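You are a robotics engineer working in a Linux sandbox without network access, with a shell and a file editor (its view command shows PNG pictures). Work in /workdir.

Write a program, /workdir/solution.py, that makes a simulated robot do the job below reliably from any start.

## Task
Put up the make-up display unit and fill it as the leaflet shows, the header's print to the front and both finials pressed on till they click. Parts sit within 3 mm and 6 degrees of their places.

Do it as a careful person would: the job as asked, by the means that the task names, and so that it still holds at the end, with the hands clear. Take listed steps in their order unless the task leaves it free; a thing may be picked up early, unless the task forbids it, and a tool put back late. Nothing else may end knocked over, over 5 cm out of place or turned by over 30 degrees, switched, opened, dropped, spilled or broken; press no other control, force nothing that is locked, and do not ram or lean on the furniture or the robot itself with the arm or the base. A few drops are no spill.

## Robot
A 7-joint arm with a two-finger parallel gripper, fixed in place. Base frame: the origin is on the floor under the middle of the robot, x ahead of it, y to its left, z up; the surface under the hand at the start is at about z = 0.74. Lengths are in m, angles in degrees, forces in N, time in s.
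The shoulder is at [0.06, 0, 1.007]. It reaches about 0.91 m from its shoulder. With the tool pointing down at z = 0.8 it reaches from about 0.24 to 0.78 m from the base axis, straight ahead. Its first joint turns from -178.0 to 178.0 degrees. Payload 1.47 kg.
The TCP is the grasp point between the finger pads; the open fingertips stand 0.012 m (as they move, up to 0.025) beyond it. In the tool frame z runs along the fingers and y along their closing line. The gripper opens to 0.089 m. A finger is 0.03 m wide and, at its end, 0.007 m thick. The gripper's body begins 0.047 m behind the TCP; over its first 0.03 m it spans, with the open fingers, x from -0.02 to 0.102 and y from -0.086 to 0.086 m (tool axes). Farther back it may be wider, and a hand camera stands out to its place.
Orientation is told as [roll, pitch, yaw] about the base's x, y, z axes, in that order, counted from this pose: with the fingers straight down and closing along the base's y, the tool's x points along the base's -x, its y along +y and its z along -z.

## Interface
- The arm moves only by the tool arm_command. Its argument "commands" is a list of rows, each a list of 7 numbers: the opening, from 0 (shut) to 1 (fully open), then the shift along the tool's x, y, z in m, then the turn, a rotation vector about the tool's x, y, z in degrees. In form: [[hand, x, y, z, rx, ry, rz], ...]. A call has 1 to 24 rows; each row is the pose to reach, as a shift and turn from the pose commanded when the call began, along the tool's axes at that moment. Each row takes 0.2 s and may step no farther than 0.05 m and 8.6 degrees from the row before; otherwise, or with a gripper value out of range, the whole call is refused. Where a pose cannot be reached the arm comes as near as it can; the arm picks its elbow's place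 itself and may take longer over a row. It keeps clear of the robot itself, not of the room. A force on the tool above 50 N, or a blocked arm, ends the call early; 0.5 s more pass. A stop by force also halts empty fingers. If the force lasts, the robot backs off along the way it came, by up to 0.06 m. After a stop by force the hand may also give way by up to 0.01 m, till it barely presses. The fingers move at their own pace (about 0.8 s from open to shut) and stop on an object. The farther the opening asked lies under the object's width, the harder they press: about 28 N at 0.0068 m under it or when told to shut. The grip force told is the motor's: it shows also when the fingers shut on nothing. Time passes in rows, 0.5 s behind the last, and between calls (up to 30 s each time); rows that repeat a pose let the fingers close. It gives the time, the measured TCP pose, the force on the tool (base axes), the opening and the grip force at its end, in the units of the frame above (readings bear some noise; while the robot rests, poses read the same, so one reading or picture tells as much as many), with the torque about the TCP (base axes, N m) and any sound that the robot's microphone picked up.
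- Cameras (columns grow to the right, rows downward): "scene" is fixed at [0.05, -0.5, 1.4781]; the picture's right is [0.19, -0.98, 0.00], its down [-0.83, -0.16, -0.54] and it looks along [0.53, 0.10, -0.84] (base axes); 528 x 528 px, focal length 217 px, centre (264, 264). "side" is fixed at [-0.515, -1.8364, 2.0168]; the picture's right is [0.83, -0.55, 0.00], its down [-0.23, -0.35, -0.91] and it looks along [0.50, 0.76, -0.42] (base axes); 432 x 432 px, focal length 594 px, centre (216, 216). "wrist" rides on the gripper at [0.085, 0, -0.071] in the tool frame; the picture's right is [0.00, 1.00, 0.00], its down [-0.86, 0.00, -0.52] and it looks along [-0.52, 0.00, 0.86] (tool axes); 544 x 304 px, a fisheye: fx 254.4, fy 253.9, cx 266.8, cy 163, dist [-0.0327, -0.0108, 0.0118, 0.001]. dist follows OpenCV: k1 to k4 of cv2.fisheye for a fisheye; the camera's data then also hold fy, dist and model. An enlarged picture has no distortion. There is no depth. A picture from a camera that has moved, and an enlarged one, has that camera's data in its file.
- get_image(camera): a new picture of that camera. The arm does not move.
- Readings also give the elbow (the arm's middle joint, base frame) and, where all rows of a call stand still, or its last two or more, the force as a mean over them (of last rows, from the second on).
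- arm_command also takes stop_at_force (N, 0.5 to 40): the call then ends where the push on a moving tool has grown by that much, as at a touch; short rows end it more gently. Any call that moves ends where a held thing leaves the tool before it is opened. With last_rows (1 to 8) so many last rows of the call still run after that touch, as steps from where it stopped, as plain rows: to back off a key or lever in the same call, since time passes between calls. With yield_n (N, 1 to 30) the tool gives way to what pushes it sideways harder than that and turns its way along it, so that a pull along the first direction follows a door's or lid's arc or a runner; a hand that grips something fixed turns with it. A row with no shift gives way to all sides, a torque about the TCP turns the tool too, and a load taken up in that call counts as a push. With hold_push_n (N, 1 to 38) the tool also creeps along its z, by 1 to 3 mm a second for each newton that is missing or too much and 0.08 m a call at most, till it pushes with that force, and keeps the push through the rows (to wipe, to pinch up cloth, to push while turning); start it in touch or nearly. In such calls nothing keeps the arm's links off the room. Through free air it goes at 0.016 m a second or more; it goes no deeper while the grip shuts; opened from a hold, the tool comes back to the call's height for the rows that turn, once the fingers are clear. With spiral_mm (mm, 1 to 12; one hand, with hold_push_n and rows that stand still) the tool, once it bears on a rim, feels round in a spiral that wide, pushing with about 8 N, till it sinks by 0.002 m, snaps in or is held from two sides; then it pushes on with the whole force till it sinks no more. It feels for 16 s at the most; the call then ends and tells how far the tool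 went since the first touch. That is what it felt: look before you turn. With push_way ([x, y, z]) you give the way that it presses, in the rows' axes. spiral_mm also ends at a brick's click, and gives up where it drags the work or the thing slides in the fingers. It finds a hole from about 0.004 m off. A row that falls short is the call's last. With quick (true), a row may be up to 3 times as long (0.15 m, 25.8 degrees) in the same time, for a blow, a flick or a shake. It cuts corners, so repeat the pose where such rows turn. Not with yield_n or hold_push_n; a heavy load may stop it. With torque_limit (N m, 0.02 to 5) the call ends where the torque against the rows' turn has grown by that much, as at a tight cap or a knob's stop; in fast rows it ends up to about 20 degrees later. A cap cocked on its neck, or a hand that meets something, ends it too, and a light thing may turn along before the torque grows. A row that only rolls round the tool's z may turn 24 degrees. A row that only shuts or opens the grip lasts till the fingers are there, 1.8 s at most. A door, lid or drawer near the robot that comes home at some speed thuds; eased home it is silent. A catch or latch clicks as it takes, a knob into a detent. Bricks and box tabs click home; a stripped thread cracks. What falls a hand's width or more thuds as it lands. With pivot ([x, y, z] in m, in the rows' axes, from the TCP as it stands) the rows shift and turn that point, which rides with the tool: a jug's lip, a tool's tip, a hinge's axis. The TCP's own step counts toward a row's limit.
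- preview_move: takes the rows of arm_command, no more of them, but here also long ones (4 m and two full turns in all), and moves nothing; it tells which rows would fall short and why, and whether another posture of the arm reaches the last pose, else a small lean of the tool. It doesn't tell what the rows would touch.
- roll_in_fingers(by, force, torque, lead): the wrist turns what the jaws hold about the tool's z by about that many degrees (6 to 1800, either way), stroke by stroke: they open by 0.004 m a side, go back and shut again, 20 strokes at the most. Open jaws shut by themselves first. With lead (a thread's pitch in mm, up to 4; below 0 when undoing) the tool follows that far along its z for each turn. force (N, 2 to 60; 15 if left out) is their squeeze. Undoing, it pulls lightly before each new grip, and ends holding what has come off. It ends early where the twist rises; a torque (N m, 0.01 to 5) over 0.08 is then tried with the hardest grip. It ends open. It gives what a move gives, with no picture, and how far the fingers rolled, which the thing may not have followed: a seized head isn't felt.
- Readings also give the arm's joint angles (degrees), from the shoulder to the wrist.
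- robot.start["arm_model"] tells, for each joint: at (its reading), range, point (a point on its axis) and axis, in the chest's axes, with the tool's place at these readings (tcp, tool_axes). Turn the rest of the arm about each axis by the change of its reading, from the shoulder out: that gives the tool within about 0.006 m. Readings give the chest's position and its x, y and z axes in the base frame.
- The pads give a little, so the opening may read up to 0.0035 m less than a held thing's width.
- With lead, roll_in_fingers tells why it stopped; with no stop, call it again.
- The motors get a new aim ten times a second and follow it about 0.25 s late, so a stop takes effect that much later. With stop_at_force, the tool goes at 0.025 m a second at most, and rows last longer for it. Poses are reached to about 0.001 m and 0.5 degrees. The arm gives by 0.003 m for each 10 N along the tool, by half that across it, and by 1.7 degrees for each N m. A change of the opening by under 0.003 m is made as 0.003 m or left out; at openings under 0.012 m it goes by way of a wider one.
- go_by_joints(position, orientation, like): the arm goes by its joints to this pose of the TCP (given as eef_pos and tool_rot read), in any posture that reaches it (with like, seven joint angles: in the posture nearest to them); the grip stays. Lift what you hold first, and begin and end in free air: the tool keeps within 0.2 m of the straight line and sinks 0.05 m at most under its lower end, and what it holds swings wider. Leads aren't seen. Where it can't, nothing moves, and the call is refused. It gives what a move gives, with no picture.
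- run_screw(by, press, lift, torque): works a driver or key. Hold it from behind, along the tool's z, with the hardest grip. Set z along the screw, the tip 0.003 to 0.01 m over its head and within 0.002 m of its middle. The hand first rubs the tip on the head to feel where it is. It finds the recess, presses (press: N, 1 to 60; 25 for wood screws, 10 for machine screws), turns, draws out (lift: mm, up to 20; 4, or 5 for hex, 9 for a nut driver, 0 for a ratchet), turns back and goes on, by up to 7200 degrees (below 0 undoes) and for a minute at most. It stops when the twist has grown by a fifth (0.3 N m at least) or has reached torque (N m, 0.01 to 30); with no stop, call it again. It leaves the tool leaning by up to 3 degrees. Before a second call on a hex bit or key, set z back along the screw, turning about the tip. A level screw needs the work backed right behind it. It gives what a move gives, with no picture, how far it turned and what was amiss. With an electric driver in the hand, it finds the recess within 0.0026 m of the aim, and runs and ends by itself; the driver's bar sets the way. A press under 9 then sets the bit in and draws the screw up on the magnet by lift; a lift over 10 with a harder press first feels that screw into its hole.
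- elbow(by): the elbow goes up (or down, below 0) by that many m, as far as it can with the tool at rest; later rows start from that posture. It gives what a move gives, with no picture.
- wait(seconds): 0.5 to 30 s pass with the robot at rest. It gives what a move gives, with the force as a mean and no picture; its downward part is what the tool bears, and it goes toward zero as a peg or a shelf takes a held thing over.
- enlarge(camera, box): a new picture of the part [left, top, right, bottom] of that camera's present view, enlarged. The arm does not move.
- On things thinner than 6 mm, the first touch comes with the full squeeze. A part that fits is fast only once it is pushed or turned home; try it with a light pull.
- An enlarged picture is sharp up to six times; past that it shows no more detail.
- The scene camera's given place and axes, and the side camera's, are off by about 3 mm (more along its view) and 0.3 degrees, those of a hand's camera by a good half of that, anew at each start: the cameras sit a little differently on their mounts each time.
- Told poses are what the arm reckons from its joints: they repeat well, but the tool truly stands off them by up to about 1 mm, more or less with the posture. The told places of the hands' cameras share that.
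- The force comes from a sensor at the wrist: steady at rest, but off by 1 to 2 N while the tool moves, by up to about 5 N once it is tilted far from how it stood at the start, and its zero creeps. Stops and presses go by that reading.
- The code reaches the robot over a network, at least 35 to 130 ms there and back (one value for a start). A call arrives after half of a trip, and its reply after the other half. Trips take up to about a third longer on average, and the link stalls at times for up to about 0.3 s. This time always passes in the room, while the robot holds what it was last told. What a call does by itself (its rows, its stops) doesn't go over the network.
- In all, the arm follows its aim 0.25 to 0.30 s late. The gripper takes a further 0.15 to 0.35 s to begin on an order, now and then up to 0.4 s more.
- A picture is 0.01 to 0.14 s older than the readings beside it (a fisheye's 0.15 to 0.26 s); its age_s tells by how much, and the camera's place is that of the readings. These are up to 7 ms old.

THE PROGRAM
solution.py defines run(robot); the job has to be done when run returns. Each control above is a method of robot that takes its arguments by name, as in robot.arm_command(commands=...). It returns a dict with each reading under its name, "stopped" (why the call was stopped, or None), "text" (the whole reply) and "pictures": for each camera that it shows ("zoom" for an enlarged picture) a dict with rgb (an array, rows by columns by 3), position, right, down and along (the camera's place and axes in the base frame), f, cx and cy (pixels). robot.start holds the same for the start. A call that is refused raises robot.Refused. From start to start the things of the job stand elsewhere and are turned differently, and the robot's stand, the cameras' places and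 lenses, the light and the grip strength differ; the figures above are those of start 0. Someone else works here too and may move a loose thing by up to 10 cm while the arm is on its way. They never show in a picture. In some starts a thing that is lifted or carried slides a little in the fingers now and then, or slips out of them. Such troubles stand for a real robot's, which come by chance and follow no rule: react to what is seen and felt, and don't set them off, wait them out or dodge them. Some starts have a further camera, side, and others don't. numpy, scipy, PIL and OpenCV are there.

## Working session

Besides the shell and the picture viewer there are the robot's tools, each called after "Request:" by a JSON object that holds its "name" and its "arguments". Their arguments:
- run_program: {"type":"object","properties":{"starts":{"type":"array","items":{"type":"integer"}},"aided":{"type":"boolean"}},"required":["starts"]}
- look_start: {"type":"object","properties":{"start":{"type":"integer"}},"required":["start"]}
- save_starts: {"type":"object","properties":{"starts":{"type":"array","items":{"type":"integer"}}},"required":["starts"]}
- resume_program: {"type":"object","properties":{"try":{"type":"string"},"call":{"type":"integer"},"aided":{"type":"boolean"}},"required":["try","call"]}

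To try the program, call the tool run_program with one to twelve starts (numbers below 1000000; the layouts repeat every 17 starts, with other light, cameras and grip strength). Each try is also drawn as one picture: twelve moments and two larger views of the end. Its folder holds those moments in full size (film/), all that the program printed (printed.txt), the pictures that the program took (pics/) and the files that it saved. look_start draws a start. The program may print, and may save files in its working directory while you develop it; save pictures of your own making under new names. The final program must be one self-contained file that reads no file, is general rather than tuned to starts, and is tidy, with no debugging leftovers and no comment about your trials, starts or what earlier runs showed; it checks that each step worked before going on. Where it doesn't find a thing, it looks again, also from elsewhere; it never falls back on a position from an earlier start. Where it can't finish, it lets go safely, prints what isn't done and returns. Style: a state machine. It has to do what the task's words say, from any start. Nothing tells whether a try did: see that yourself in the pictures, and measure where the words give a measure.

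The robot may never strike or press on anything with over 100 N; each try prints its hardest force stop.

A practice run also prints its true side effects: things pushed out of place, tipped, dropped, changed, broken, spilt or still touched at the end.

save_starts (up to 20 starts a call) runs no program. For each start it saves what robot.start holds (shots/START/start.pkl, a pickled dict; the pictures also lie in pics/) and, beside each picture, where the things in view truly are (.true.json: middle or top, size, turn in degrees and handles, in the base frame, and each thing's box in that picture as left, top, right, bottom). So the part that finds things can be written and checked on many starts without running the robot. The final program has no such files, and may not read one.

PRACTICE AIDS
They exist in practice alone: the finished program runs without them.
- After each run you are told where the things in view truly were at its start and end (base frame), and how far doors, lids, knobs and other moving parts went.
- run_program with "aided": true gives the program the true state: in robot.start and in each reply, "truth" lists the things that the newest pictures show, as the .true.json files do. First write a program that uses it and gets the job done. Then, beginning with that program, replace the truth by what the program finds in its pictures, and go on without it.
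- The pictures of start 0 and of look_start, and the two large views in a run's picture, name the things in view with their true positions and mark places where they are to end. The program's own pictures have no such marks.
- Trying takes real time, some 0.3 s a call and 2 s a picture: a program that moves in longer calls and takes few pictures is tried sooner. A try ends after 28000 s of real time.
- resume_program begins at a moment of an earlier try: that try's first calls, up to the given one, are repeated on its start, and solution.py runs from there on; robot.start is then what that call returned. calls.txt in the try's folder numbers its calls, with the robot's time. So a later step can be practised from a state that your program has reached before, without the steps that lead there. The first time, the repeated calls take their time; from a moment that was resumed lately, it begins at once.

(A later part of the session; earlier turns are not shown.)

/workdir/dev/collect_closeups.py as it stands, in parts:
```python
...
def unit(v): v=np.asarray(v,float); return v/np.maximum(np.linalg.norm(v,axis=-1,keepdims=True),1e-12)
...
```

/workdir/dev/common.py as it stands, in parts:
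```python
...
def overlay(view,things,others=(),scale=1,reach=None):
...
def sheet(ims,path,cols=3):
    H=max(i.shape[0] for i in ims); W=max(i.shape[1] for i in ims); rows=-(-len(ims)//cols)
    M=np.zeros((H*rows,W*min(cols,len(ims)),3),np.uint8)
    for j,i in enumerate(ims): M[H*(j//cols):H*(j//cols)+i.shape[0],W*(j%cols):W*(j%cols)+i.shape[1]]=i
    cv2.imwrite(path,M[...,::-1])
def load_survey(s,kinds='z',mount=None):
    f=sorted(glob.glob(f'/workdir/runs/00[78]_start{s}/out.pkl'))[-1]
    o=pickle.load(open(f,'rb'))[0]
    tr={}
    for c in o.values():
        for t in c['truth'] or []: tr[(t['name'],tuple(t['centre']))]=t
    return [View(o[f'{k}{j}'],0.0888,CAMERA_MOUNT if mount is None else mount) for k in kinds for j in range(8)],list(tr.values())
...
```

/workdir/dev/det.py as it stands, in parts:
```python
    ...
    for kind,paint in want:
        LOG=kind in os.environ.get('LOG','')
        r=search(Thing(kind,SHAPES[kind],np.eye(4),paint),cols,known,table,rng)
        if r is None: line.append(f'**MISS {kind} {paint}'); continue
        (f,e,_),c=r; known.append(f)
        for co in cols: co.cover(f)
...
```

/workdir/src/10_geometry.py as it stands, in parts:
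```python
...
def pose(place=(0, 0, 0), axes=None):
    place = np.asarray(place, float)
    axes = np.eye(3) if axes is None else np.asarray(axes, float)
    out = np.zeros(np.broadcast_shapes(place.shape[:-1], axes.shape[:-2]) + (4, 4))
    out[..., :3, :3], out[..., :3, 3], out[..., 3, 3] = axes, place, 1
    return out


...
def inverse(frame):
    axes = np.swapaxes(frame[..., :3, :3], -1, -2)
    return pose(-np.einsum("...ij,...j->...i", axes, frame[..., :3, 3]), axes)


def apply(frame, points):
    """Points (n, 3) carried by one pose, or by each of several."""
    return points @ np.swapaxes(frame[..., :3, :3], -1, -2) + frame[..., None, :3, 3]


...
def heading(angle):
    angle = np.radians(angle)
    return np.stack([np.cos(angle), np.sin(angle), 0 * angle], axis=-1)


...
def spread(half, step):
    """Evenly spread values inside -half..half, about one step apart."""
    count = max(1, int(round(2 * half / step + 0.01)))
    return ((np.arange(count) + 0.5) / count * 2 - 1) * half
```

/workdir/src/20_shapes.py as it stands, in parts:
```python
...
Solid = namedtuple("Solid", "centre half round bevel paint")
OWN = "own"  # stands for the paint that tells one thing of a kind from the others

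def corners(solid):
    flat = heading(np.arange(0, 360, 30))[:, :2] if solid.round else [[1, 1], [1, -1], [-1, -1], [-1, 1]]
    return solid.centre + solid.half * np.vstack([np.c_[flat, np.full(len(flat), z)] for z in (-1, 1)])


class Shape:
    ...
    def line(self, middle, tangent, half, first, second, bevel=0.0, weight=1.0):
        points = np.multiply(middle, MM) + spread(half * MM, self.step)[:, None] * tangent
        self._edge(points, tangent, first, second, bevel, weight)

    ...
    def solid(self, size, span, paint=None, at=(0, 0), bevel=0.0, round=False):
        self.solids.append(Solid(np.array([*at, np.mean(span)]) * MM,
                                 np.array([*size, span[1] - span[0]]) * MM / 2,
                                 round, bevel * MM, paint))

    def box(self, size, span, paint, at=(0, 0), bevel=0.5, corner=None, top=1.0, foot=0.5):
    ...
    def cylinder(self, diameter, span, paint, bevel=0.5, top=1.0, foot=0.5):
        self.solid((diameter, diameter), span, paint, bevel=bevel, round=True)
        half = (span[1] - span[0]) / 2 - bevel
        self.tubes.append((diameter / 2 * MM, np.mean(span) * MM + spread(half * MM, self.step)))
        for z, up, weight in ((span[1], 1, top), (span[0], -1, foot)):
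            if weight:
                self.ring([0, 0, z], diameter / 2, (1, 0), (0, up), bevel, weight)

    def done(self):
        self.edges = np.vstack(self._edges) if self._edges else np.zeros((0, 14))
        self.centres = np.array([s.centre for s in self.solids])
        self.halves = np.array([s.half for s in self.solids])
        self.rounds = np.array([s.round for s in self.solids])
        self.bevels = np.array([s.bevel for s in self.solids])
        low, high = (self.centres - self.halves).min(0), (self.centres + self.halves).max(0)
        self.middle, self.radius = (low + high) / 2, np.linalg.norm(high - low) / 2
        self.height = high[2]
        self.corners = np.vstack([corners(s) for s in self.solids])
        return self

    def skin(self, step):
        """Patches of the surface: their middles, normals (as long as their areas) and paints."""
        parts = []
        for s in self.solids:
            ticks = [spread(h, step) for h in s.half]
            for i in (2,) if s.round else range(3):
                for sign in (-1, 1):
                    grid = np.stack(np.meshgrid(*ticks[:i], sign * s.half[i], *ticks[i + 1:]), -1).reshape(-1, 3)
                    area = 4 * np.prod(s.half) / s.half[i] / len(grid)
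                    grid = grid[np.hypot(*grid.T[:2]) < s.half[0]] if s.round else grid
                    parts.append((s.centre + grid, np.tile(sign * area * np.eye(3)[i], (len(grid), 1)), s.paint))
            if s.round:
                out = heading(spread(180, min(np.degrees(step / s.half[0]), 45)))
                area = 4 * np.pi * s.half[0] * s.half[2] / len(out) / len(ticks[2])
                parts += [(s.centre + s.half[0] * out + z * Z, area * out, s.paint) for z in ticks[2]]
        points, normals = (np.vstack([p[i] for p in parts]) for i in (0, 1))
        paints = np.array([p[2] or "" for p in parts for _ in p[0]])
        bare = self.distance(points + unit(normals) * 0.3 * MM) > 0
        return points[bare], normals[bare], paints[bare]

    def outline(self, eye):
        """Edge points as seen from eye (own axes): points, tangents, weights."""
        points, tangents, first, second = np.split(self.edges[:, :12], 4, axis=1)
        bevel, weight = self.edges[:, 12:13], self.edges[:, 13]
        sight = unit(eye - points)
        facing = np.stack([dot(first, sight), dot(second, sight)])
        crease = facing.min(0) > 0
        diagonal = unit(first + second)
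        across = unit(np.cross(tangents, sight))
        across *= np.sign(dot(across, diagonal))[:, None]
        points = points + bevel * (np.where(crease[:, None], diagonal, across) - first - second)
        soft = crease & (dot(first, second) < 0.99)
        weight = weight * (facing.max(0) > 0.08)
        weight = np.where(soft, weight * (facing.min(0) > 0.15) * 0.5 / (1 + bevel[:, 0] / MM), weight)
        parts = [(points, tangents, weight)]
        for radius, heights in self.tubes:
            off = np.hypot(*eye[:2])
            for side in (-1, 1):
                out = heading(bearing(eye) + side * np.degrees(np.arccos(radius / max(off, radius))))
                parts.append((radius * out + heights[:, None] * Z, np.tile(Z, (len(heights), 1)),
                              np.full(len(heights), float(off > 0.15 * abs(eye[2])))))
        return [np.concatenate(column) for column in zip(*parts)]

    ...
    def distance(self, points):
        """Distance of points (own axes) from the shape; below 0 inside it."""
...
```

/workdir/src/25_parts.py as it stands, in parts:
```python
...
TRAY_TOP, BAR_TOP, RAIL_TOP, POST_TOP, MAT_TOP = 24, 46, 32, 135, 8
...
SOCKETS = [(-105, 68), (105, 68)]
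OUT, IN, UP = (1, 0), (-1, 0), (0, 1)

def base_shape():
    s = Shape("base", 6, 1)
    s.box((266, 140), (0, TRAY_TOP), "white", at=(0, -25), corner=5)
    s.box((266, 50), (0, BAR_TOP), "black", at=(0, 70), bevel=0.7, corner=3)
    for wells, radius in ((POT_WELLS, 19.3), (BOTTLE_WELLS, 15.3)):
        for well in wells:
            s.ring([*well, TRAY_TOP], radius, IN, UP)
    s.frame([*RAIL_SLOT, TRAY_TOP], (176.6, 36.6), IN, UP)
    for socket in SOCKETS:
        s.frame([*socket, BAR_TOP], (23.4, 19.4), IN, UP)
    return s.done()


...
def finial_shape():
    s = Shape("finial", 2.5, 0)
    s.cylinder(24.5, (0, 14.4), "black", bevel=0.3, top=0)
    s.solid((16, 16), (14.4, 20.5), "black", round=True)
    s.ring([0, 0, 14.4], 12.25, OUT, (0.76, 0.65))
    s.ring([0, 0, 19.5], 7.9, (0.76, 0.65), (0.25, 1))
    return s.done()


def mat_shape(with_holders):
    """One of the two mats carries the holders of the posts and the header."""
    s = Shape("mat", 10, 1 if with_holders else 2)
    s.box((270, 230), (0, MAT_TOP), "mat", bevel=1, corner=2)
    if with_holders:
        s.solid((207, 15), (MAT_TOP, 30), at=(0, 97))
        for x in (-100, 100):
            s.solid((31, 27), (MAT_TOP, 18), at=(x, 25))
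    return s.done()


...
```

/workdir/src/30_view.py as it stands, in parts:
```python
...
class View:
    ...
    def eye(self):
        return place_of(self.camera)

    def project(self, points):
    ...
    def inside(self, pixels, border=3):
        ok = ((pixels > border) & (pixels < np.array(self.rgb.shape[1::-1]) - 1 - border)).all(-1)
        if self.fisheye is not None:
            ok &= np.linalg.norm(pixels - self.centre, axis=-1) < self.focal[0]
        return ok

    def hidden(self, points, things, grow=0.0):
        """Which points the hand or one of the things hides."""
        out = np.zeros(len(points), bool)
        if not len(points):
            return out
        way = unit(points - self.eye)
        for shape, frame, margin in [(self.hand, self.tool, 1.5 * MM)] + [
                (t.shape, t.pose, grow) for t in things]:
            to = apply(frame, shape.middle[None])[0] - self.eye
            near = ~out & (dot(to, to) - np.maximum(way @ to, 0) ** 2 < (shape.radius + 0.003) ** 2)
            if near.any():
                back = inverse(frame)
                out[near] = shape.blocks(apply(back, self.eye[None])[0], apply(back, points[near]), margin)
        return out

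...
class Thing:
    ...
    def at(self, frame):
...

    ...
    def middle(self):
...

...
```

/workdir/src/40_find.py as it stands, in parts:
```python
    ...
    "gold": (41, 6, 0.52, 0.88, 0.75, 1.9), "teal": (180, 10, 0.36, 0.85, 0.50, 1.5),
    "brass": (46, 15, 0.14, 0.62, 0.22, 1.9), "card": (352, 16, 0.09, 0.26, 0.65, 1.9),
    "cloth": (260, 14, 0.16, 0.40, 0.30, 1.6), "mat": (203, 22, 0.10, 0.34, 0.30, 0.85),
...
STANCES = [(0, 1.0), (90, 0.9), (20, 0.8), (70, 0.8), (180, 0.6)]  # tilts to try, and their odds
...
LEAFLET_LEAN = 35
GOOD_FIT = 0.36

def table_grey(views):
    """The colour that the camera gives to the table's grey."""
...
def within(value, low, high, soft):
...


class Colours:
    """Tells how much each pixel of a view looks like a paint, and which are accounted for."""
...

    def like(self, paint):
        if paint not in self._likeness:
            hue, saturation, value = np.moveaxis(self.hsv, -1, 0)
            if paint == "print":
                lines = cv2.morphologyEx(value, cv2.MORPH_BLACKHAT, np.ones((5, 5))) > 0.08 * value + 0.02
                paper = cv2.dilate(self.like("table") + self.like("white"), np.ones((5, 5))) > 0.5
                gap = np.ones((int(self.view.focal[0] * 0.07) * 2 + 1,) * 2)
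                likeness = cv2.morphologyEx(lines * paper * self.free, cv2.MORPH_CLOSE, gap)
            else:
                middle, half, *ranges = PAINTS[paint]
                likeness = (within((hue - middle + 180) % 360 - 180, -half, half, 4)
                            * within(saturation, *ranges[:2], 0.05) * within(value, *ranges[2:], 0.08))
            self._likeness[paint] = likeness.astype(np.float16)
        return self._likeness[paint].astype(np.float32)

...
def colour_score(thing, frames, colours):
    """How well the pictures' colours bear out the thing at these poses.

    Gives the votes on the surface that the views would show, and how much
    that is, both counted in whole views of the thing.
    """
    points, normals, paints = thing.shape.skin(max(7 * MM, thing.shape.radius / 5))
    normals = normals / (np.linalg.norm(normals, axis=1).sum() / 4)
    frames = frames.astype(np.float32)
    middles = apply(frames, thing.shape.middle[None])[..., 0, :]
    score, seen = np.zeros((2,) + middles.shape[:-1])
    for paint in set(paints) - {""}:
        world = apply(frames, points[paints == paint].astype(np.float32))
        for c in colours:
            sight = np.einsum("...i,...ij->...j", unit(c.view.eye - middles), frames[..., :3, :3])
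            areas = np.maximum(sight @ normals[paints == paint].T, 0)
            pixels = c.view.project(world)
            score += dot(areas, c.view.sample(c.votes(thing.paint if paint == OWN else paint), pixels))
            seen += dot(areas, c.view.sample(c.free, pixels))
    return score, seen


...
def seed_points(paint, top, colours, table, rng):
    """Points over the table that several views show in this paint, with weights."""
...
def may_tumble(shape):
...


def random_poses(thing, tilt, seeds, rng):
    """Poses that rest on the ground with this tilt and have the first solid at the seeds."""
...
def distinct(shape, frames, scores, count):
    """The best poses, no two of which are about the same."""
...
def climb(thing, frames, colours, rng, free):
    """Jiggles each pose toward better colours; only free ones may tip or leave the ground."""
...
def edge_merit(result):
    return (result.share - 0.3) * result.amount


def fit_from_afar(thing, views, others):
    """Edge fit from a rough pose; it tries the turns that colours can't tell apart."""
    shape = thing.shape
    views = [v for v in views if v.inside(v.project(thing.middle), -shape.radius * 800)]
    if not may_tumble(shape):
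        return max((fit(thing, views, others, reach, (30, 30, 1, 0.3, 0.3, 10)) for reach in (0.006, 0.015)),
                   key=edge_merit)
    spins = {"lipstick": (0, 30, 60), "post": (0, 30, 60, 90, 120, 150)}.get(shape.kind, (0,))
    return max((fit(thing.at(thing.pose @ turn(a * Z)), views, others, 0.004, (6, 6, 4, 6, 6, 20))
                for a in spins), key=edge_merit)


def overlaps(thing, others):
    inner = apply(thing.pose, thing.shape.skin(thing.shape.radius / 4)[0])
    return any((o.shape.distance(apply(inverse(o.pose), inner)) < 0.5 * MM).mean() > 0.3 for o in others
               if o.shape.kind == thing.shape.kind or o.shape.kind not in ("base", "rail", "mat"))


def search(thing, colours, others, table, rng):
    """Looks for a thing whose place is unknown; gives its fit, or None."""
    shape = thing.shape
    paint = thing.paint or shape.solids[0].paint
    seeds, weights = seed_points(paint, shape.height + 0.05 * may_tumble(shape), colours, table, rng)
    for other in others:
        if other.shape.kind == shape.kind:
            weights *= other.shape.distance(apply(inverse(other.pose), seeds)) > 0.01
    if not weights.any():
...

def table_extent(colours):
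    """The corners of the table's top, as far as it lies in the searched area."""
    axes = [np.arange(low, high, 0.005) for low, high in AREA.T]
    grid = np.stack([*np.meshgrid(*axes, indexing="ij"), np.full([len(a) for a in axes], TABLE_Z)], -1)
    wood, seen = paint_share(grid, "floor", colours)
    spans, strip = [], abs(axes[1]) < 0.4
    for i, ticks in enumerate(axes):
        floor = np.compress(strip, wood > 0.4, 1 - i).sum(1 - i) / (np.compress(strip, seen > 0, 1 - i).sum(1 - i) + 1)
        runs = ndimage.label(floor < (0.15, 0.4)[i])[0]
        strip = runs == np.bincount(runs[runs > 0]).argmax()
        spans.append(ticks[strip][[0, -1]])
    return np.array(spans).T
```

```bash
cd /workdir && export OMP_NUM_THREADS=1 OPENBLAS_NUM_THREADS=1 && (LOG="base leaflet mat finial" python3 dev/det.py 4 > v/l1.txt & LOG="leaflet rail mat post finial" python3 dev/det.py 7 > v/l2.txt; wait; cat v/l1.txt v/l2.txt;  LOG="post" python3 dev/det.py 8 0,2,7)
```

```text
    base None odds 1 col 5.61/13.6 edge 0.13/1191 [ 0.843 -0.11   0.763] tilt 0
    base None odds 1 col 5.50/16.5 edge 0.14/1442 [ 0.789 -0.092  0.763] tilt 0
    base None odds 1 col 4.63/7.3 edge 0.05/596 [0.403 0.473 0.763] tilt 0
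    leaflet None odds 1 col 7.64/9.8 edge 0.27/164 [ 0.797 -0.092  0.863] tilt 35
    leaflet None odds 1 col 4.90/10.2 edge 0.11/246 [ 0.638 -0.126  0.86 ] tilt 36
    mat None odds 1 col 9.71/16.7 edge 0.53/327 [0.477 0.232 0.743] tilt 0
    mat None odds 1 col 7.41/16.4 edge 0.34/315 [0.459 0.254 0.742] tilt 0
    mat None odds 1 col 7.55/16.3 edge 0.24/311 [0.458 0.251 0.743] tilt 0
    mat None odds 1 col 3.42/15.6 edge 0.40/294 [ 0.484 -0.36   0.744] tilt 0
    mat None odds 1 col 3.32/15.7 edge 0.43/295 [ 0.485 -0.36   0.744] tilt 0
    finial None odds 1.0 col 10.63/16.2 edge 0.19/285 [0.556 0.009 0.751] tilt 4
    finial None odds 0.8 col 10.74/16.2 edge 0.18/288 [0.556 0.007 0.752] tilt 9
    finial None odds 0.8 col 10.61/16.1 edge 0.20/284 [0.556 0.002 0.754] tilt 23
    finial None odds 0.9 col 9.39/14.3 edge 0.18/229 [0.554 0.006 0.751] tilt 89
    finial None odds 0.9 col 9.23/14.2 edge 0.16/213 [0.555 0.01  0.751] tilt 87
    finial None odds 0.8 col 10.33/16.2 edge 0.19/274 [0.556 0.007 0.754] tilt 10
    finial None odds 1.0 col 10.61/16.2 edge 0.19/286 [0.556 0.009 0.751] tilt 5
    finial None odds 0.8 col 10.67/16.2 edge 0.19/288 [0.557 0.007 0.753] tilt 10
    finial None odds 0.8 col 10.54/16.0 edge 0.18/284 [0.556 0.002 0.754] tilt 26
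    finial None odds 0.9 col 9.27/14.4 edge 0.16/230 [0.556 0.008 0.753] tilt 89
    finial None odds 0.9 col 9.22/14.4 edge 0.17/224 [0.553 0.006 0.752] tilt 88
    finial None odds 0.9 col 9.18/14.1 edge 0.15/218 [0.553 0.011 0.752] tilt 92
4 18s [ 0.26 -0.7   0.95  0.53] **MISS base None; **MISS leaflet None; mat 0.53/0.58; mat 0.43/0.21; darkbottle 0.43/0.22; **MISS finial None; **MISS finial None
    leaflet None odds 1 col 6.04/7.4 edge 0.14/164 [0.88  0.073 0.863] tilt 35
    mat None odds 1 col 11.68/17.7 edge 0.14/334 [0.605 0.308 0.745] tilt 0
    mat None odds 1 col 11.75/17.8 edge 0.25/343 [0.6   0.317 0.744] tilt 0
    mat None odds 1 col 9.79/17.7 edge 0.23/342 [0.575 0.307 0.744] tilt 0
    mat None odds 1 col 11.85/17.8 edge 0.16/336 [0.603 0.309 0.744] tilt 0
    mat None odds 1 col 11.59/17.8 edge 0.18/343 [0.605 0.317 0.744] tilt 0
    mat None odds 1 col 9.23/17.7 edge 0.12/316 [0.594 0.317 0.744] tilt 0
    rail None odds 1.0 col 8.71/11.3 edge 0.35/548 [0.516 0.358 0.757] tilt 1
    rail None odds 1.0 col 8.73/11.3 edge 0.36/539 [0.516 0.358 0.758] tilt 0
    rail None odds 0.9 col 8.47/11.1 edge 0.36/414 [0.519 0.351 0.763] tilt 87
    rail None odds 0.8 col 9.16/12.0 edge 0.23/659 [0.52  0.355 0.765] tilt 62
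    rail None odds 0.9 col 8.52/11.1 edge 0.35/415 [0.52  0.351 0.763] tilt 87
    rail None odds 0.9 col 8.42/10.6 edge 0.30/401 [0.517 0.358 0.759] tilt 87
    post None odds 1.0 col 5.03/8.7 edge 0.59/522 [ 0.605 -0.159  0.819] tilt 0
    post None odds 1.0 col 5.03/8.7 edge 0.59/521 [ 0.605 -0.159  0.819] tilt 0
    post None odds 1.0 col 5.04/8.7 edge 0.59/522 [ 0.605 -0.159  0.819] tilt 0
    post None odds 0.8 col 5.58/8.4 edge 0.47/489 [ 0.605 -0.159  0.828] tilt 1
    post None odds 0.8 col 5.01/8.7 edge 0.58/527 [ 0.605 -0.159  0.819] tilt 0
    post None odds 0.8 col 5.55/8.6 edge 0.29/546 [ 0.602 -0.159  0.824] tilt 4
    post None odds 1.0 col 3.83/7.8 edge 0.42/482 [ 0.606 -0.358  0.819] tilt 0
    post None odds 1.0 col 4.45/7.6 edge 0.41/505 [ 0.603 -0.361  0.818] tilt 1
    post None odds 1.0 col 3.58/7.9 edge 0.53/681 [ 0.605 -0.358  0.818] tilt 0
    post None odds 0.8 col 2.24/7.7 edge 0.39/499 [ 0.601 -0.363  0.825] tilt 1
    post None odds 0.8 col 3.82/7.9 edge 0.30/590 [ 0.605 -0.362  0.814] tilt 1
    post None odds 0.6 col 3.70/7.8 edge 0.47/602 [ 0.605 -0.359  0.82 ] tilt 180
    finial None odds 1.0 col 4.80/12.1 edge 0.31/222 [0.628 0.194 0.751] tilt 5
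    finial None odds 1.0 col 5.10/12.3 edge 0.18/213 [ 0.624 -0.173  0.75 ] tilt 2
    finial None odds 1.0 col 4.56/10.8 edge 0.18/172 [ 0.566 -0.295  0.75 ] tilt 1
    finial None odds 0.8 col 5.02/12.4 edge 0.31/220 [0.627 0.194 0.753] tilt 13
    finial None odds 0.9 col 4.38/10.4 edge 0.30/166 [0.627 0.196 0.751] tilt 88
    finial None odds 0.8 col 4.80/12.7 edge 0.40/227 [0.626 0.195 0.754] tilt 6
    finial None odds 1.0 col 5.05/12.5 edge 0.18/228 [ 0.626 -0.176  0.749] tilt 2
    finial None odds 1.0 col 4.55/10.7 edge 0.17/170 [ 0.566 -0.295  0.75 ] tilt 1
    finial None odds 0.9 col 4.25/10.6 edge 0.17/156 [ 0.623 -0.175  0.752] tilt 91
    finial None odds 1.0 col 3.99/6.2 edge 0.11/131 [0.678 0.005 0.75 ] tilt 1
    finial None odds 0.9 col 4.45/10.4 edge 0.15/165 [ 0.625 -0.174  0.751] tilt 89
    finial None odds 0.9 col 4.55/11.9 edge 0.14/172 [ 0.634 -0.177  0.75 ] tilt 89
7 19s [ 0.35 -0.57  0.95  0.63] **MISS leaflet None; **MISS mat None; **MISS mat None; rail 0.36/0.77**BAD d11 tilt 0/0; finial 0.40/0.38 t6 z4; **MISS finial None
    post None odds 0.9 col 6.55/6.6 edge 0.11/197 [ 0.486 -0.634  0.748] tilt 89
    post None odds 0.9 col 6.68/6.8 edge 0.11/210 [ 0.486 -0.635  0.748] tilt 91
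    post None odds 0.9 col 7.17/7.4 edge 0.10/199 [ 0.485 -0.628  0.753] tilt 93
    post None odds 0.8 col 6.49/6.9 edge 0.23/236 [ 0.488 -0.625  0.759] tilt 78
    post None odds 0.8 col 6.98/7.5 edge 0.25/187 [ 0.489 -0.619  0.761] tilt 83
    post None odds 0.8 col 6.37/6.8 edge 0.09/266 [ 0.491 -0.624  0.765] tilt 83
    post None odds 0.9 col 6.52/6.6 edge 0.43/210 [ 0.478 -0.626  0.748] tilt 91
    post None odds 0.9 col 7.29/7.5 edge 0.43/189 [ 0.479 -0.628  0.749] tilt 90
    post None odds 0.9 col 6.51/6.9 edge 0.41/214 [ 0.494 -0.626  0.748] tilt 89
    post None odds 0.8 col 6.48/6.9 edge 0.44/204 [ 0.491 -0.626  0.749] tilt 91
    post None odds 0.8 col 7.34/7.3 edge 0.09/199 [ 0.48  -0.632  0.755] tilt 88
    post None odds 0.8 col 5.98/6.0 edge 0.09/177 [ 0.489 -0.627  0.764] tilt 78
8 17s [ 0.41 -0.7   0.95  0.58] leaflet 0.73/0.56; mat 0.41/0.65; mat 0.36/0.42; **MISS post None; post 0.43/0.98**BAD d289 tilt 90/0; darkbottle 0.44/0.38; **MISS finial None; **MISS finial None
```

```bash
cd /workdir && cat > dev/fin.py <<'EOF'
exec(open('/workdir/dev/common.py').read())
ims=[]
for s,xy in ((0,(0.471,0.076)),(7,(0.627,0.195)),(7,(0.51,0.213)),(4,(0.436,0.124)),(11,(0.54,0.125))):
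    vs,tr=load_survey(s); g=table_grey(vs)
    r=max((fit(Thing('f',SHAPES['finial'],pose([xy[0]+dx,xy[1]+dy,0.748])),vs,[],0.004,(6,6,4,6,6,20)) for dx in(-.004,0,.004) for dy in (-.004,0,.004)),key=edge_merit); print(s,r.share,r.thing.middle,r.thing.tilt)
    for j in (1,2,3,5):
        v=vs[j]; u=v.project(r.thing.middle); 
        if not v.inside(u,20): ims+=[np.zeros((200,200,3),np.uint8)]*2; continue
        a,b=(u*4).astype(int); im=overlay(v,[r.thing],scale=4); raw=cv2.resize(v.rgb,None,fx=4,fy=4,interpolation=cv2.INTER_CUBIC)
        ims+=[np.clip(raw[max(b-100,0):b+100,max(a-100,0):a+100]*2.0,0,255).astype(np.uint8),im[max(b-100,0):b+100,max(a-100,0):a+100]]
        c=Colours(v,g); print('   ',c.hsv[int(u[1])+5,int(u[0])].round(2),c.hsv[int(u[1])-20,int(u[0])].round(2))
sheet(ims,'/workdir/v/a.png',8)
EOF
python3 dev/fin.py
```

```text
0 0.673867768269026 [0.4736 0.079  0.7563] 1.3980789885669513
    [195.12   0.05   1.32] [199.11   0.13   0.7 ]
    [186.18   0.05   0.7 ] [197.78   0.1    0.5 ]
    [256.49   0.19   0.47] [199.73   0.13   0.7 ]
    [191.11   0.04   0.73] [197.54   0.11   0.55]
7 0.36940762950575096 [0.6262 0.196  0.7563] 2.405169981148948
    [205.24   0.05   0.72] [206.83   0.15   0.62]
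    [202.67   0.05   0.85] [205.44   0.15   0.61]
    [204.04   0.05   1.12] [202.47   0.14   0.69]
7 0.4978843860973819 [0.508  0.2122 0.7587] 2.210772466081261
    [205.95   0.04   1.55] [205.96   0.14   0.7 ]
    [188.27   0.04   0.55] [205.18   0.13   0.53]
    [201.92   0.06   0.95] [232.68   0.16   0.72]
4 0.5640402504563458 [0.4342 0.1249 0.7575] 1.3579661079104357
    [150.62   0.03   1.34] [198.74   0.14   0.72]
    [171.9    0.04   0.99] [200.46   0.13   0.61]
    [173.86   0.04   0.53] [199.8    0.13   0.66]
    [173.89   0.04   0.81] [198.21   0.11   0.57]
11 0.02392052361815201 [0.5355 0.1209 0.7579] 0.7198304548544348
    [199.59   0.12   0.74] [199.24   0.12   0.71]
    [201.69   0.1    0.65] [200.2    0.1    0.58]
    [206.29   0.12   0.68] [202.28   0.12   0.63]
    [199.22   0.1    0.64] [201.72   0.12   0.65]
```

View /workdir/v/a.png

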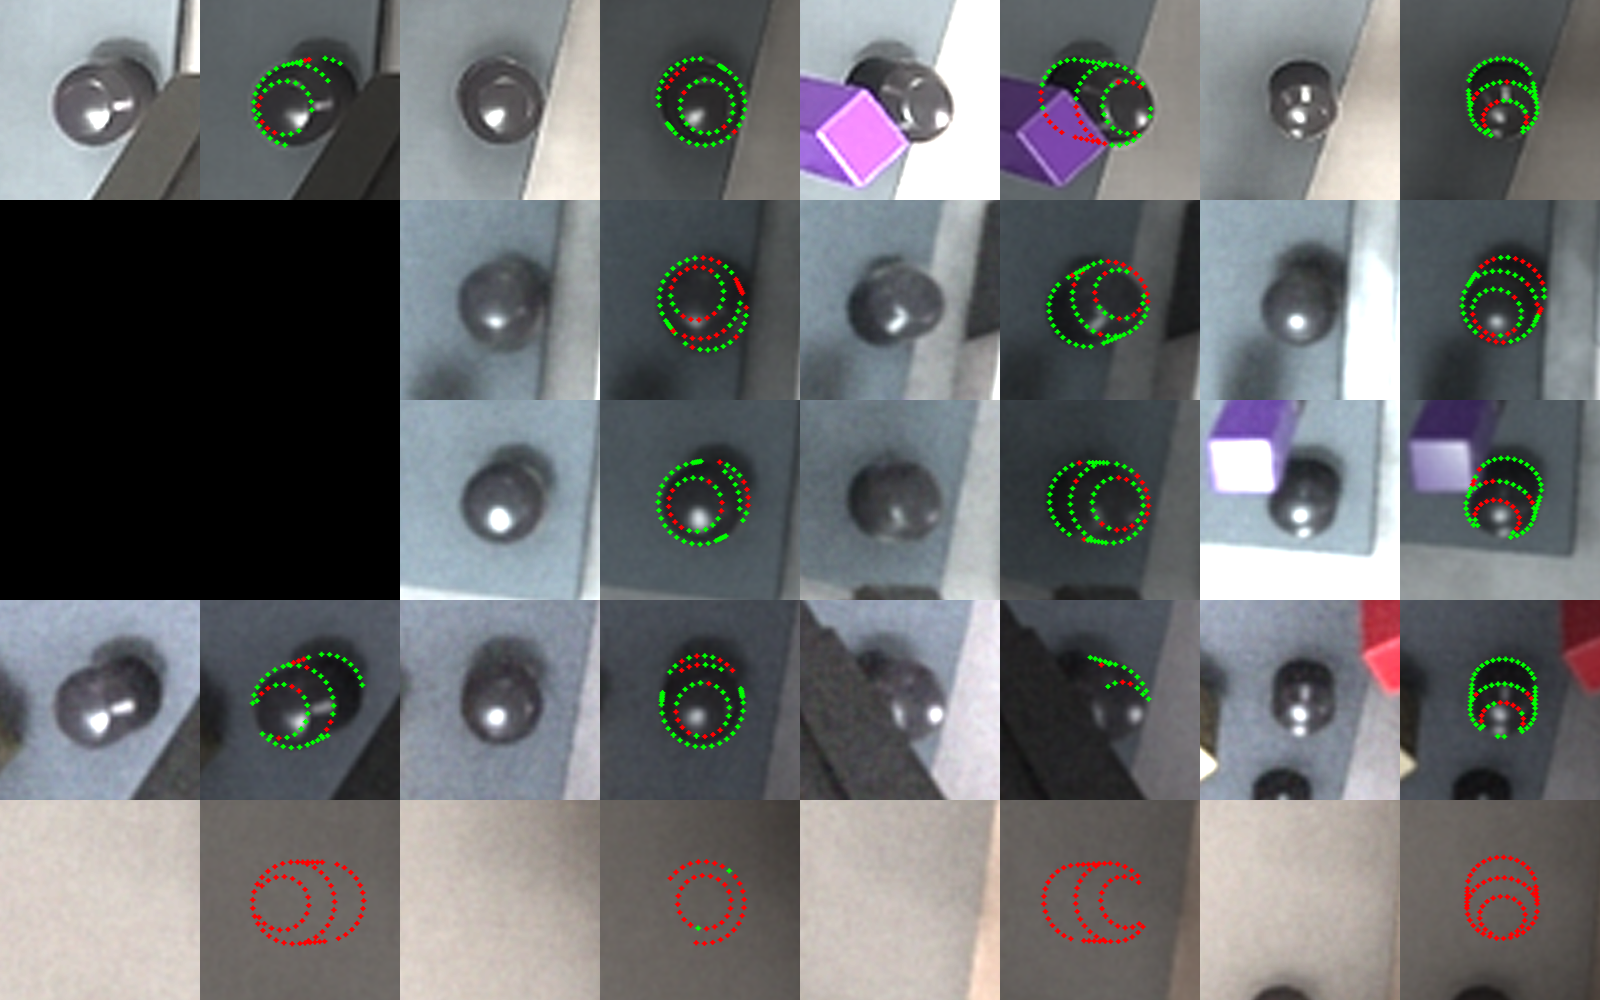

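```bash
cd /workdir && python3 - <<'EOF'
p='src/20_shapes.py'; s=open(p).read()
a=s.index('    def skin('); b=s.index('    def outline(')
s=s[:a]+'''    def _skin(self):
        """Patches of the surface: their middles, normals and paints.

        The normals' lengths go with the areas, so that a view sums them to about 1.
        """
        rng, parts = np.random.default_rng(0), []
        step = max(self.radius / 10, 5.5 * MM)
        for s in self.solids:
            ticks = [spread(h, step) for h in s.half]
            for i in (2,) if s.round else range(3):
                for sign in (-1, 1):
                    grid = np.stack(np.meshgrid(*ticks[:i], sign * s.half[i], *ticks[i + 1:]), -1).reshape(-1, 3)
                    grid += rng.uniform(-1, 1, grid.shape) * s.half / [len(t) for t in ticks] * (np.arange(3) != i)
                    area = 4 * np.prod(s.half) / s.half[i] / len(grid)
                    grid = grid[np.hypot(*grid.T[:2]) < s.half[0]] if s.round else grid
                    parts.append((s.centre + grid, np.tile(sign * area * np.eye(3)[i], (len(grid), 1)), s.paint))
            for z in ticks[2] if s.round else ():
                out = heading(spread(180, 36) + rng.uniform(0, 36))
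                area = 4 * np.pi * s.half[0] * s.half[2] / len(out) / len(ticks[2])
                parts.append((s.centre + s.half[0] * out + z * Z, area * out, s.paint))
        points, normals = (np.vstack([p[i] for p in parts]) for i in (0, 1))
        paints = np.array([p[2] or "" for p in parts for _ in p[0]])
        bare = self.distance(points + unit(normals) * 0.3 * MM) > 0
        return Skin(points[bare], 4 * normals[bare] / np.linalg.norm(normals[bare], axis=1).sum(), paints[bare])

'''+s[b:]
s=s.replace('''        self.corners = np.vstack([corners(s) for s in self.solids])
''','''        self.corners = np.vstack([corners(s) for s in self.solids])
        self.skin = self._skin() if self._edges else None
''')
s=s.replace('OWN = "own"','Skin = namedtuple("Skin", "points normals paints")\nOWN = "own"')
open(p,'w').write(s)
p='src/25_parts.py'; s=open(p).read()
s=s.replace('s.cylinder(24.5, (0, 14.4), "black"','s.cylinder(24.5, (0, 14.4), "spot"').replace('(14.4, 20.5), "black"','(14.4, 20.5), "spot"').replace("(0.76, 0.65), (0.25, 1))","(0.76, 0.65), (0.25, 1), weight=0.6)")
s=s.replace('''    s.box((266, 140), (0, TRAY_TOP), "white", at=(0, -25), corner=5)
    s.box((266, 50), (0, BAR_TOP), "black", at=(0, 70), bevel=0.7, corner=3)
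''','''    s.box((266, 50), (0, BAR_TOP), "black", at=(0, 70), bevel=0.7, corner=3)
    s.box((266, 140), (0, TRAY_TOP), "white", at=(0, -25), corner=5)
''')
s=s.replace('''OUT, IN, UP =''','''POST_HOLDERS, HEADER_STAND = [(-100, 25), (100, 25)], (0, 97)  # on one of the mats
OUT, IN, UP =''').replace('at=(0, 97))','at=HEADER_STAND)').replace('''        for x in (-100, 100):
            s.solid((31, 27), (MAT_TOP, 18), at=(x, 25))''','''        for holder in POST_HOLDERS:
            s.solid((31, 27), (MAT_TOP, 18), at=holder)''')
open(p,'w').write(s)

p='src/40_find.py'; s=open(p).read()
s=s.replace('''    points, normals, paints = thing.shape.skin(max(7 * MM, thing.shape.radius / 5))
    normals = normals / (np.linalg.norm(normals, axis=1).sum() / 4)
''','''    points, normals, paints = thing.shape.skin
''').replace("thing.shape.skin(thing.shape.radius / 4)[0]","thing.shape.skin.points")
s=s.replace('''            else:
                middle, half''','''            elif paint == "spot":
                around = cv2.morphologyEx(value, cv2.MORPH_CLOSE, self.window(0.12))
                likeness = within(value / (around + 0.01), -1, 0.66, 0.1) * within(saturation, -1, 0.13, 0.05)
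                likeness = cv2.morphologyEx(likeness * (value < 0.5), cv2.MORPH_CLOSE, self.window(0.025))
            else:
                middle, half''')
s=s.replace('''                gap = np.ones((int(self.view.focal[0] * 0.07) * 2 + 1,) * 2)
                likeness = cv2.morphologyEx(lines * paper * self.free, cv2.MORPH_CLOSE, gap)
''','''                likeness = cv2.morphologyEx(lines * paper * self.free, cv2.MORPH_CLOSE, self.window(0.14))
''')
s=s.replace('''    def like(self, paint):''','''    def window(self, angle):
        return np.ones((int(self.view.focal[0] * angle / 2) * 2 + 1,) * 2)

    def like(self, paint):''')
s=s.replace('"brass": (46, 15, 0.14,','"brass": (46, 15, 0.19,')
s=s.replace('''        for c in colours:
            sight = np.einsum''','''        for c in colours:
            if not c.view.shows(middles, thing.shape.radius).any():
                continue
            sight = np.einsum''')
s=s.replace("views = [v for v in views if v.inside(v.project(thing.middle), -shape.radius * 800)]","views = [v for v in views if v.shows(thing.middle, shape.radius)]")
a=s.index('def search('); b=s.index('def table_extent')
s=s[:a]+'''def rough_poses(thing, seeds, weights, colours, rng):
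    """The poses that the colours bear out best, each with the odds of its stance."""
    shape, rough = thing.shape, []
    for tilt, odds in STANCES if may_tumble(shape) else [(-LEAFLET_LEAN * (shape.kind == "leaflet"), 1)]:
        frames = random_poses(thing, tilt, seeds[rng.choice(len(seeds), 400, p=weights / weights.sum())], rng)
        frames = distinct(shape, frames, colour_score(thing, frames, colours)[0], 5)
        if len(frames):
            frames, scores = climb(thing, frames, colours, rng, free=may_tumble(shape) and tilt % 90 > 0)
            rough += [(odds * colour_score(thing, frame, colours)[0], odds, frame)
                      for frame in distinct(shape, frames, scores, 3)]
    rough.sort(key=lambda entry: -entry[0])
    return [(odds, frame) for score, odds, frame in rough[:6] if score > 0.6 * rough[0][0]]


def merit(result, colours, others):
    """How well edges and colours together bear out a fit; 0 if they don't."""
    score, seen = colour_score(result.thing, result.thing.pose, colours)
    if LOG: print('   ',result.thing.name,result.thing.paint,'col %.2f/%.1f edge %.2f/%.0f'%(score,seen,result.share,result.amount),result.thing.middle.round(3),'tilt %.0f'%result.thing.tilt)
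    if result.thing.shape.kind == "leaflet":
        return score * (0.5 + result.share) * (score > 0.4 * seen)
    if result.share < GOOD_FIT or score < 0.1 * seen or overlaps(result.thing, others):
        return 0
    return (score + 0.5) * edge_merit(result)


def search(thing, colours, others, table, rng):
    """Looks for a thing whose place is unknown; gives its fit, or None."""
    shape = thing.shape
    seeds, weights = seed_points(thing.paint or shape.solids[0].paint,
                                 shape.height + 0.05 * may_tumble(shape), colours, table, rng)
    views = [c.view for c in colours if c.view.fisheye is None]
    best, best_merit, tried = None, 0, [o for o in others if o.shape.kind == shape.kind]
    for _ in range(4):
        for other in tried:
            weights *= np.where(other.shape.distance(apply(inverse(other.pose), seeds)) < 0.008, 0.05, 1)
        if not weights.any() or (best and best.share > SURE_FIT):
            break
        tried = []
        for odds, frame in rough_poses(thing, seeds, weights, colours, rng):
            result = fit_from_afar(thing.at(frame), views, others)
            tried.append(result.thing)
            value = odds * merit(result, colours, others)
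            if value > best_merit:
                best, best_merit = result, value
    return best
LOG=False


'''+s[b:]
s=s.replace("GOOD_FIT = 0.36","GOOD_FIT, SURE_FIT = 0.33, 0.45  # shares of a thing's edges that have to be found")
s=s.replace("(result.share - 0.3)","(result.share - 0.25)")
open(p,'w').write(s)
p='src/30_view.py'; s=open(p).read()
s=s.replace('''    def hidden(self''','''    def shows(self, points, radius):
        """Whether a ball around each point may reach into the picture."""
        size = 1.5 * self.focal[0] * radius / np.linalg.norm(points - self.eye, axis=-1)
        half = np.array(self.rgb.shape[1::-1]) / 2
        return (np.abs(self.project(points) - half) < half + size[..., None]).all(-1)

    def hidden(self''')
open(p,'w').write(s)
p='dev/det.py'; s=open(p).read()
s=s.replace("(f,e,_),c=r;","f,e,_=r; c=np.divide(*colour_score(f,f.pose,cols));")
s=s.replace("        if r is None:","        if time.time()-t1>4: line.append(f'[{kind} {time.time()-t1:.0f}s]')\n        if r is None:").replace("        LOG=kind","        t1=time.time(); LOG=kind")
open(p,'w').write(s)
EOF
export OMP_NUM_THREADS=1 OPENBLAS_NUM_THREADS=1; (python3 dev/det.py 0,1,2,3,4,5,6,7,8 > v/l1.txt & python3 dev/det.py 9,10,11,12,13,14,15,16 > v/l2.txt; wait; cat v/l1.txt v/l2.txt)
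```

```text
0 24s [ 0.31 -0.7   0.95  0.48] leaflet 0.39/0.73; mat 0.70/0.54; mat 0.50/0.32; finial 0.68/0.88 t5 z6; finial 0.49/0.90 t84 z13
1 27s [ 0.36 -0.7   0.95  0.53] leaflet 0.47/0.56; mat 0.53/0.64; mat 0.47/0.46; [post 5s]; **MISS post None; darkbottle 0.42/0.31; finial 0.58/0.93 t2 z8; finial 0.63/0.83 t1 z8
2 24s [ 0.31 -0.7   0.95  0.48] leaflet 0.37/0.76; mat 0.56/0.70; mat 0.50/0.34; finial 0.44/0.87 t1 z5; finial 0.52/0.82 t2 z5
3 32s [ 0.4  -0.7   0.95  0.58] leaflet 0.52/0.72; mat 0.58/0.65; mat 0.51/0.38; [post 7s]; **MISS post None; [post 7s]; post 0.33/0.96**BAD d288 tilt 94/0; finial 0.69/0.89 t2 z6; finial 0.60/0.95 t1 z6
4 29s [ 0.26 -0.7   0.95  0.53] leaflet 0.22/0.78; mat 0.53/0.52; mat 0.44/0.17; [post 4s]; darkbottle 0.44/0.23; finial 0.61/0.74 t1 z6; finial 0.65/0.85 t1 z5
5 25s [ 0.31 -0.7   0.95  0.53] leaflet 0.29/0.80; mat 0.62/0.69; mat 0.52/0.33; [post 4s]; post 0.36/0.96**BAD d307 tilt 90/0; darkbottle 0.41/0.17; finial 0.72/0.81 t2 z7; finial 0.69/0.86 t1 z7
6 24s [ 0.36 -0.7   0.95  0.48] leaflet 0.32/0.75; mat 0.70/0.65; mat 0.55/0.47; finial 0.65/0.89 t1 z6; finial 0.67/0.84 t2 z5
7 27s [ 0.35 -0.57  0.95  0.63] leaflet 0.27/0.66; mat 0.58/0.65; mat 0.39/0.46; finial 0.53/0.84 t4 z6; finial 0.42/0.93 t1 z6
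8 32s [ 0.41 -0.7   0.95  0.58] leaflet 0.51/0.66; mat 0.68/0.63; mat 0.43/0.44; [post 7s]; post 0.38/0.94**BAD d277 tilt 90/0; [post 4s]; darkbottle 0.45/0.45; finial 0.66/0.85 t1 z8; finial 0.64/0.87 t2 z8
9 27s [ 0.3  -0.57  0.95  0.63] leaflet 0.16/0.66; mat 0.68/0.74; mat 0.49/0.29; [rail 4s]; tealpot 0.53/0.14**BAD d2 tilt 4/0; finial 0.67/0.80 t1 z8; finial 0.68/0.77 t1 z8
10 31s [ 0.36 -0.62  0.95  0.58] leaflet 0.12/0.57; mat 0.56/0.70; mat 0.38/0.36; [post 7s]; post 0.44/0.51; lightbottle 0.43/0.37; darkbottle 0.40/0.39; finial 0.57/0.83 t2 z4; finial 0.46/0.78 t1 z3
11 23s [ 0.26 -0.67  0.95  0.53] leaflet 0.14/0.77; mat 0.43/0.67; mat 0.48/0.18; finial 0.68/0.86 t1 z5; finial 0.69/0.81 t1 z5
12 23s [ 0.26 -0.7   0.95  0.48] leaflet 0.19/0.77; mat 0.56/0.57; mat 0.57/0.28; finial 0.51/0.82 t2 z5; finial 0.63/0.86 t1 z4
13 23s [ 0.26 -0.7   0.95  0.53] leaflet 0.17/0.78; mat 0.55/0.51; mat 0.47/0.26; post 0.51/1.00**BAD d256 tilt 74/0; purplelipstick 0.34/0.26**BAD d49 tilt 91/90; finial 0.63/0.81 t1 z6; finial 0.69/0.84 t1 z7
14 28s [ 0.31 -0.7   0.95  0.48] leaflet 0.17/0.63; mat 0.47/0.58; mat 0.40/0.43; darkbottle 0.44/0.32; redlipstick 0.44/0.50; finial 0.43/0.80 t2 z3; finial 0.46/0.80 t5 z3
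15 24s [ 0.26 -0.62  0.95  0.58] leaflet 0.21/0.75; mat 0.61/0.49; mat 0.41/0.20; post 0.47/0.52**BAD d6 tilt 1/0; goldpot 0.59/0.47**BAD d3 tilt 4/0; purplepot 0.42/0.11; finial 0.65/0.74 t1 z7; finial 0.64/0.70 t1 z7
16 24s [ 0.31 -0.7   0.95  0.48] leaflet 0.29/0.81; mat 0.53/0.65; mat 0.53/0.34; finial 0.52/0.90 t6 z4; finial 0.50/0.82 t87 z13
```

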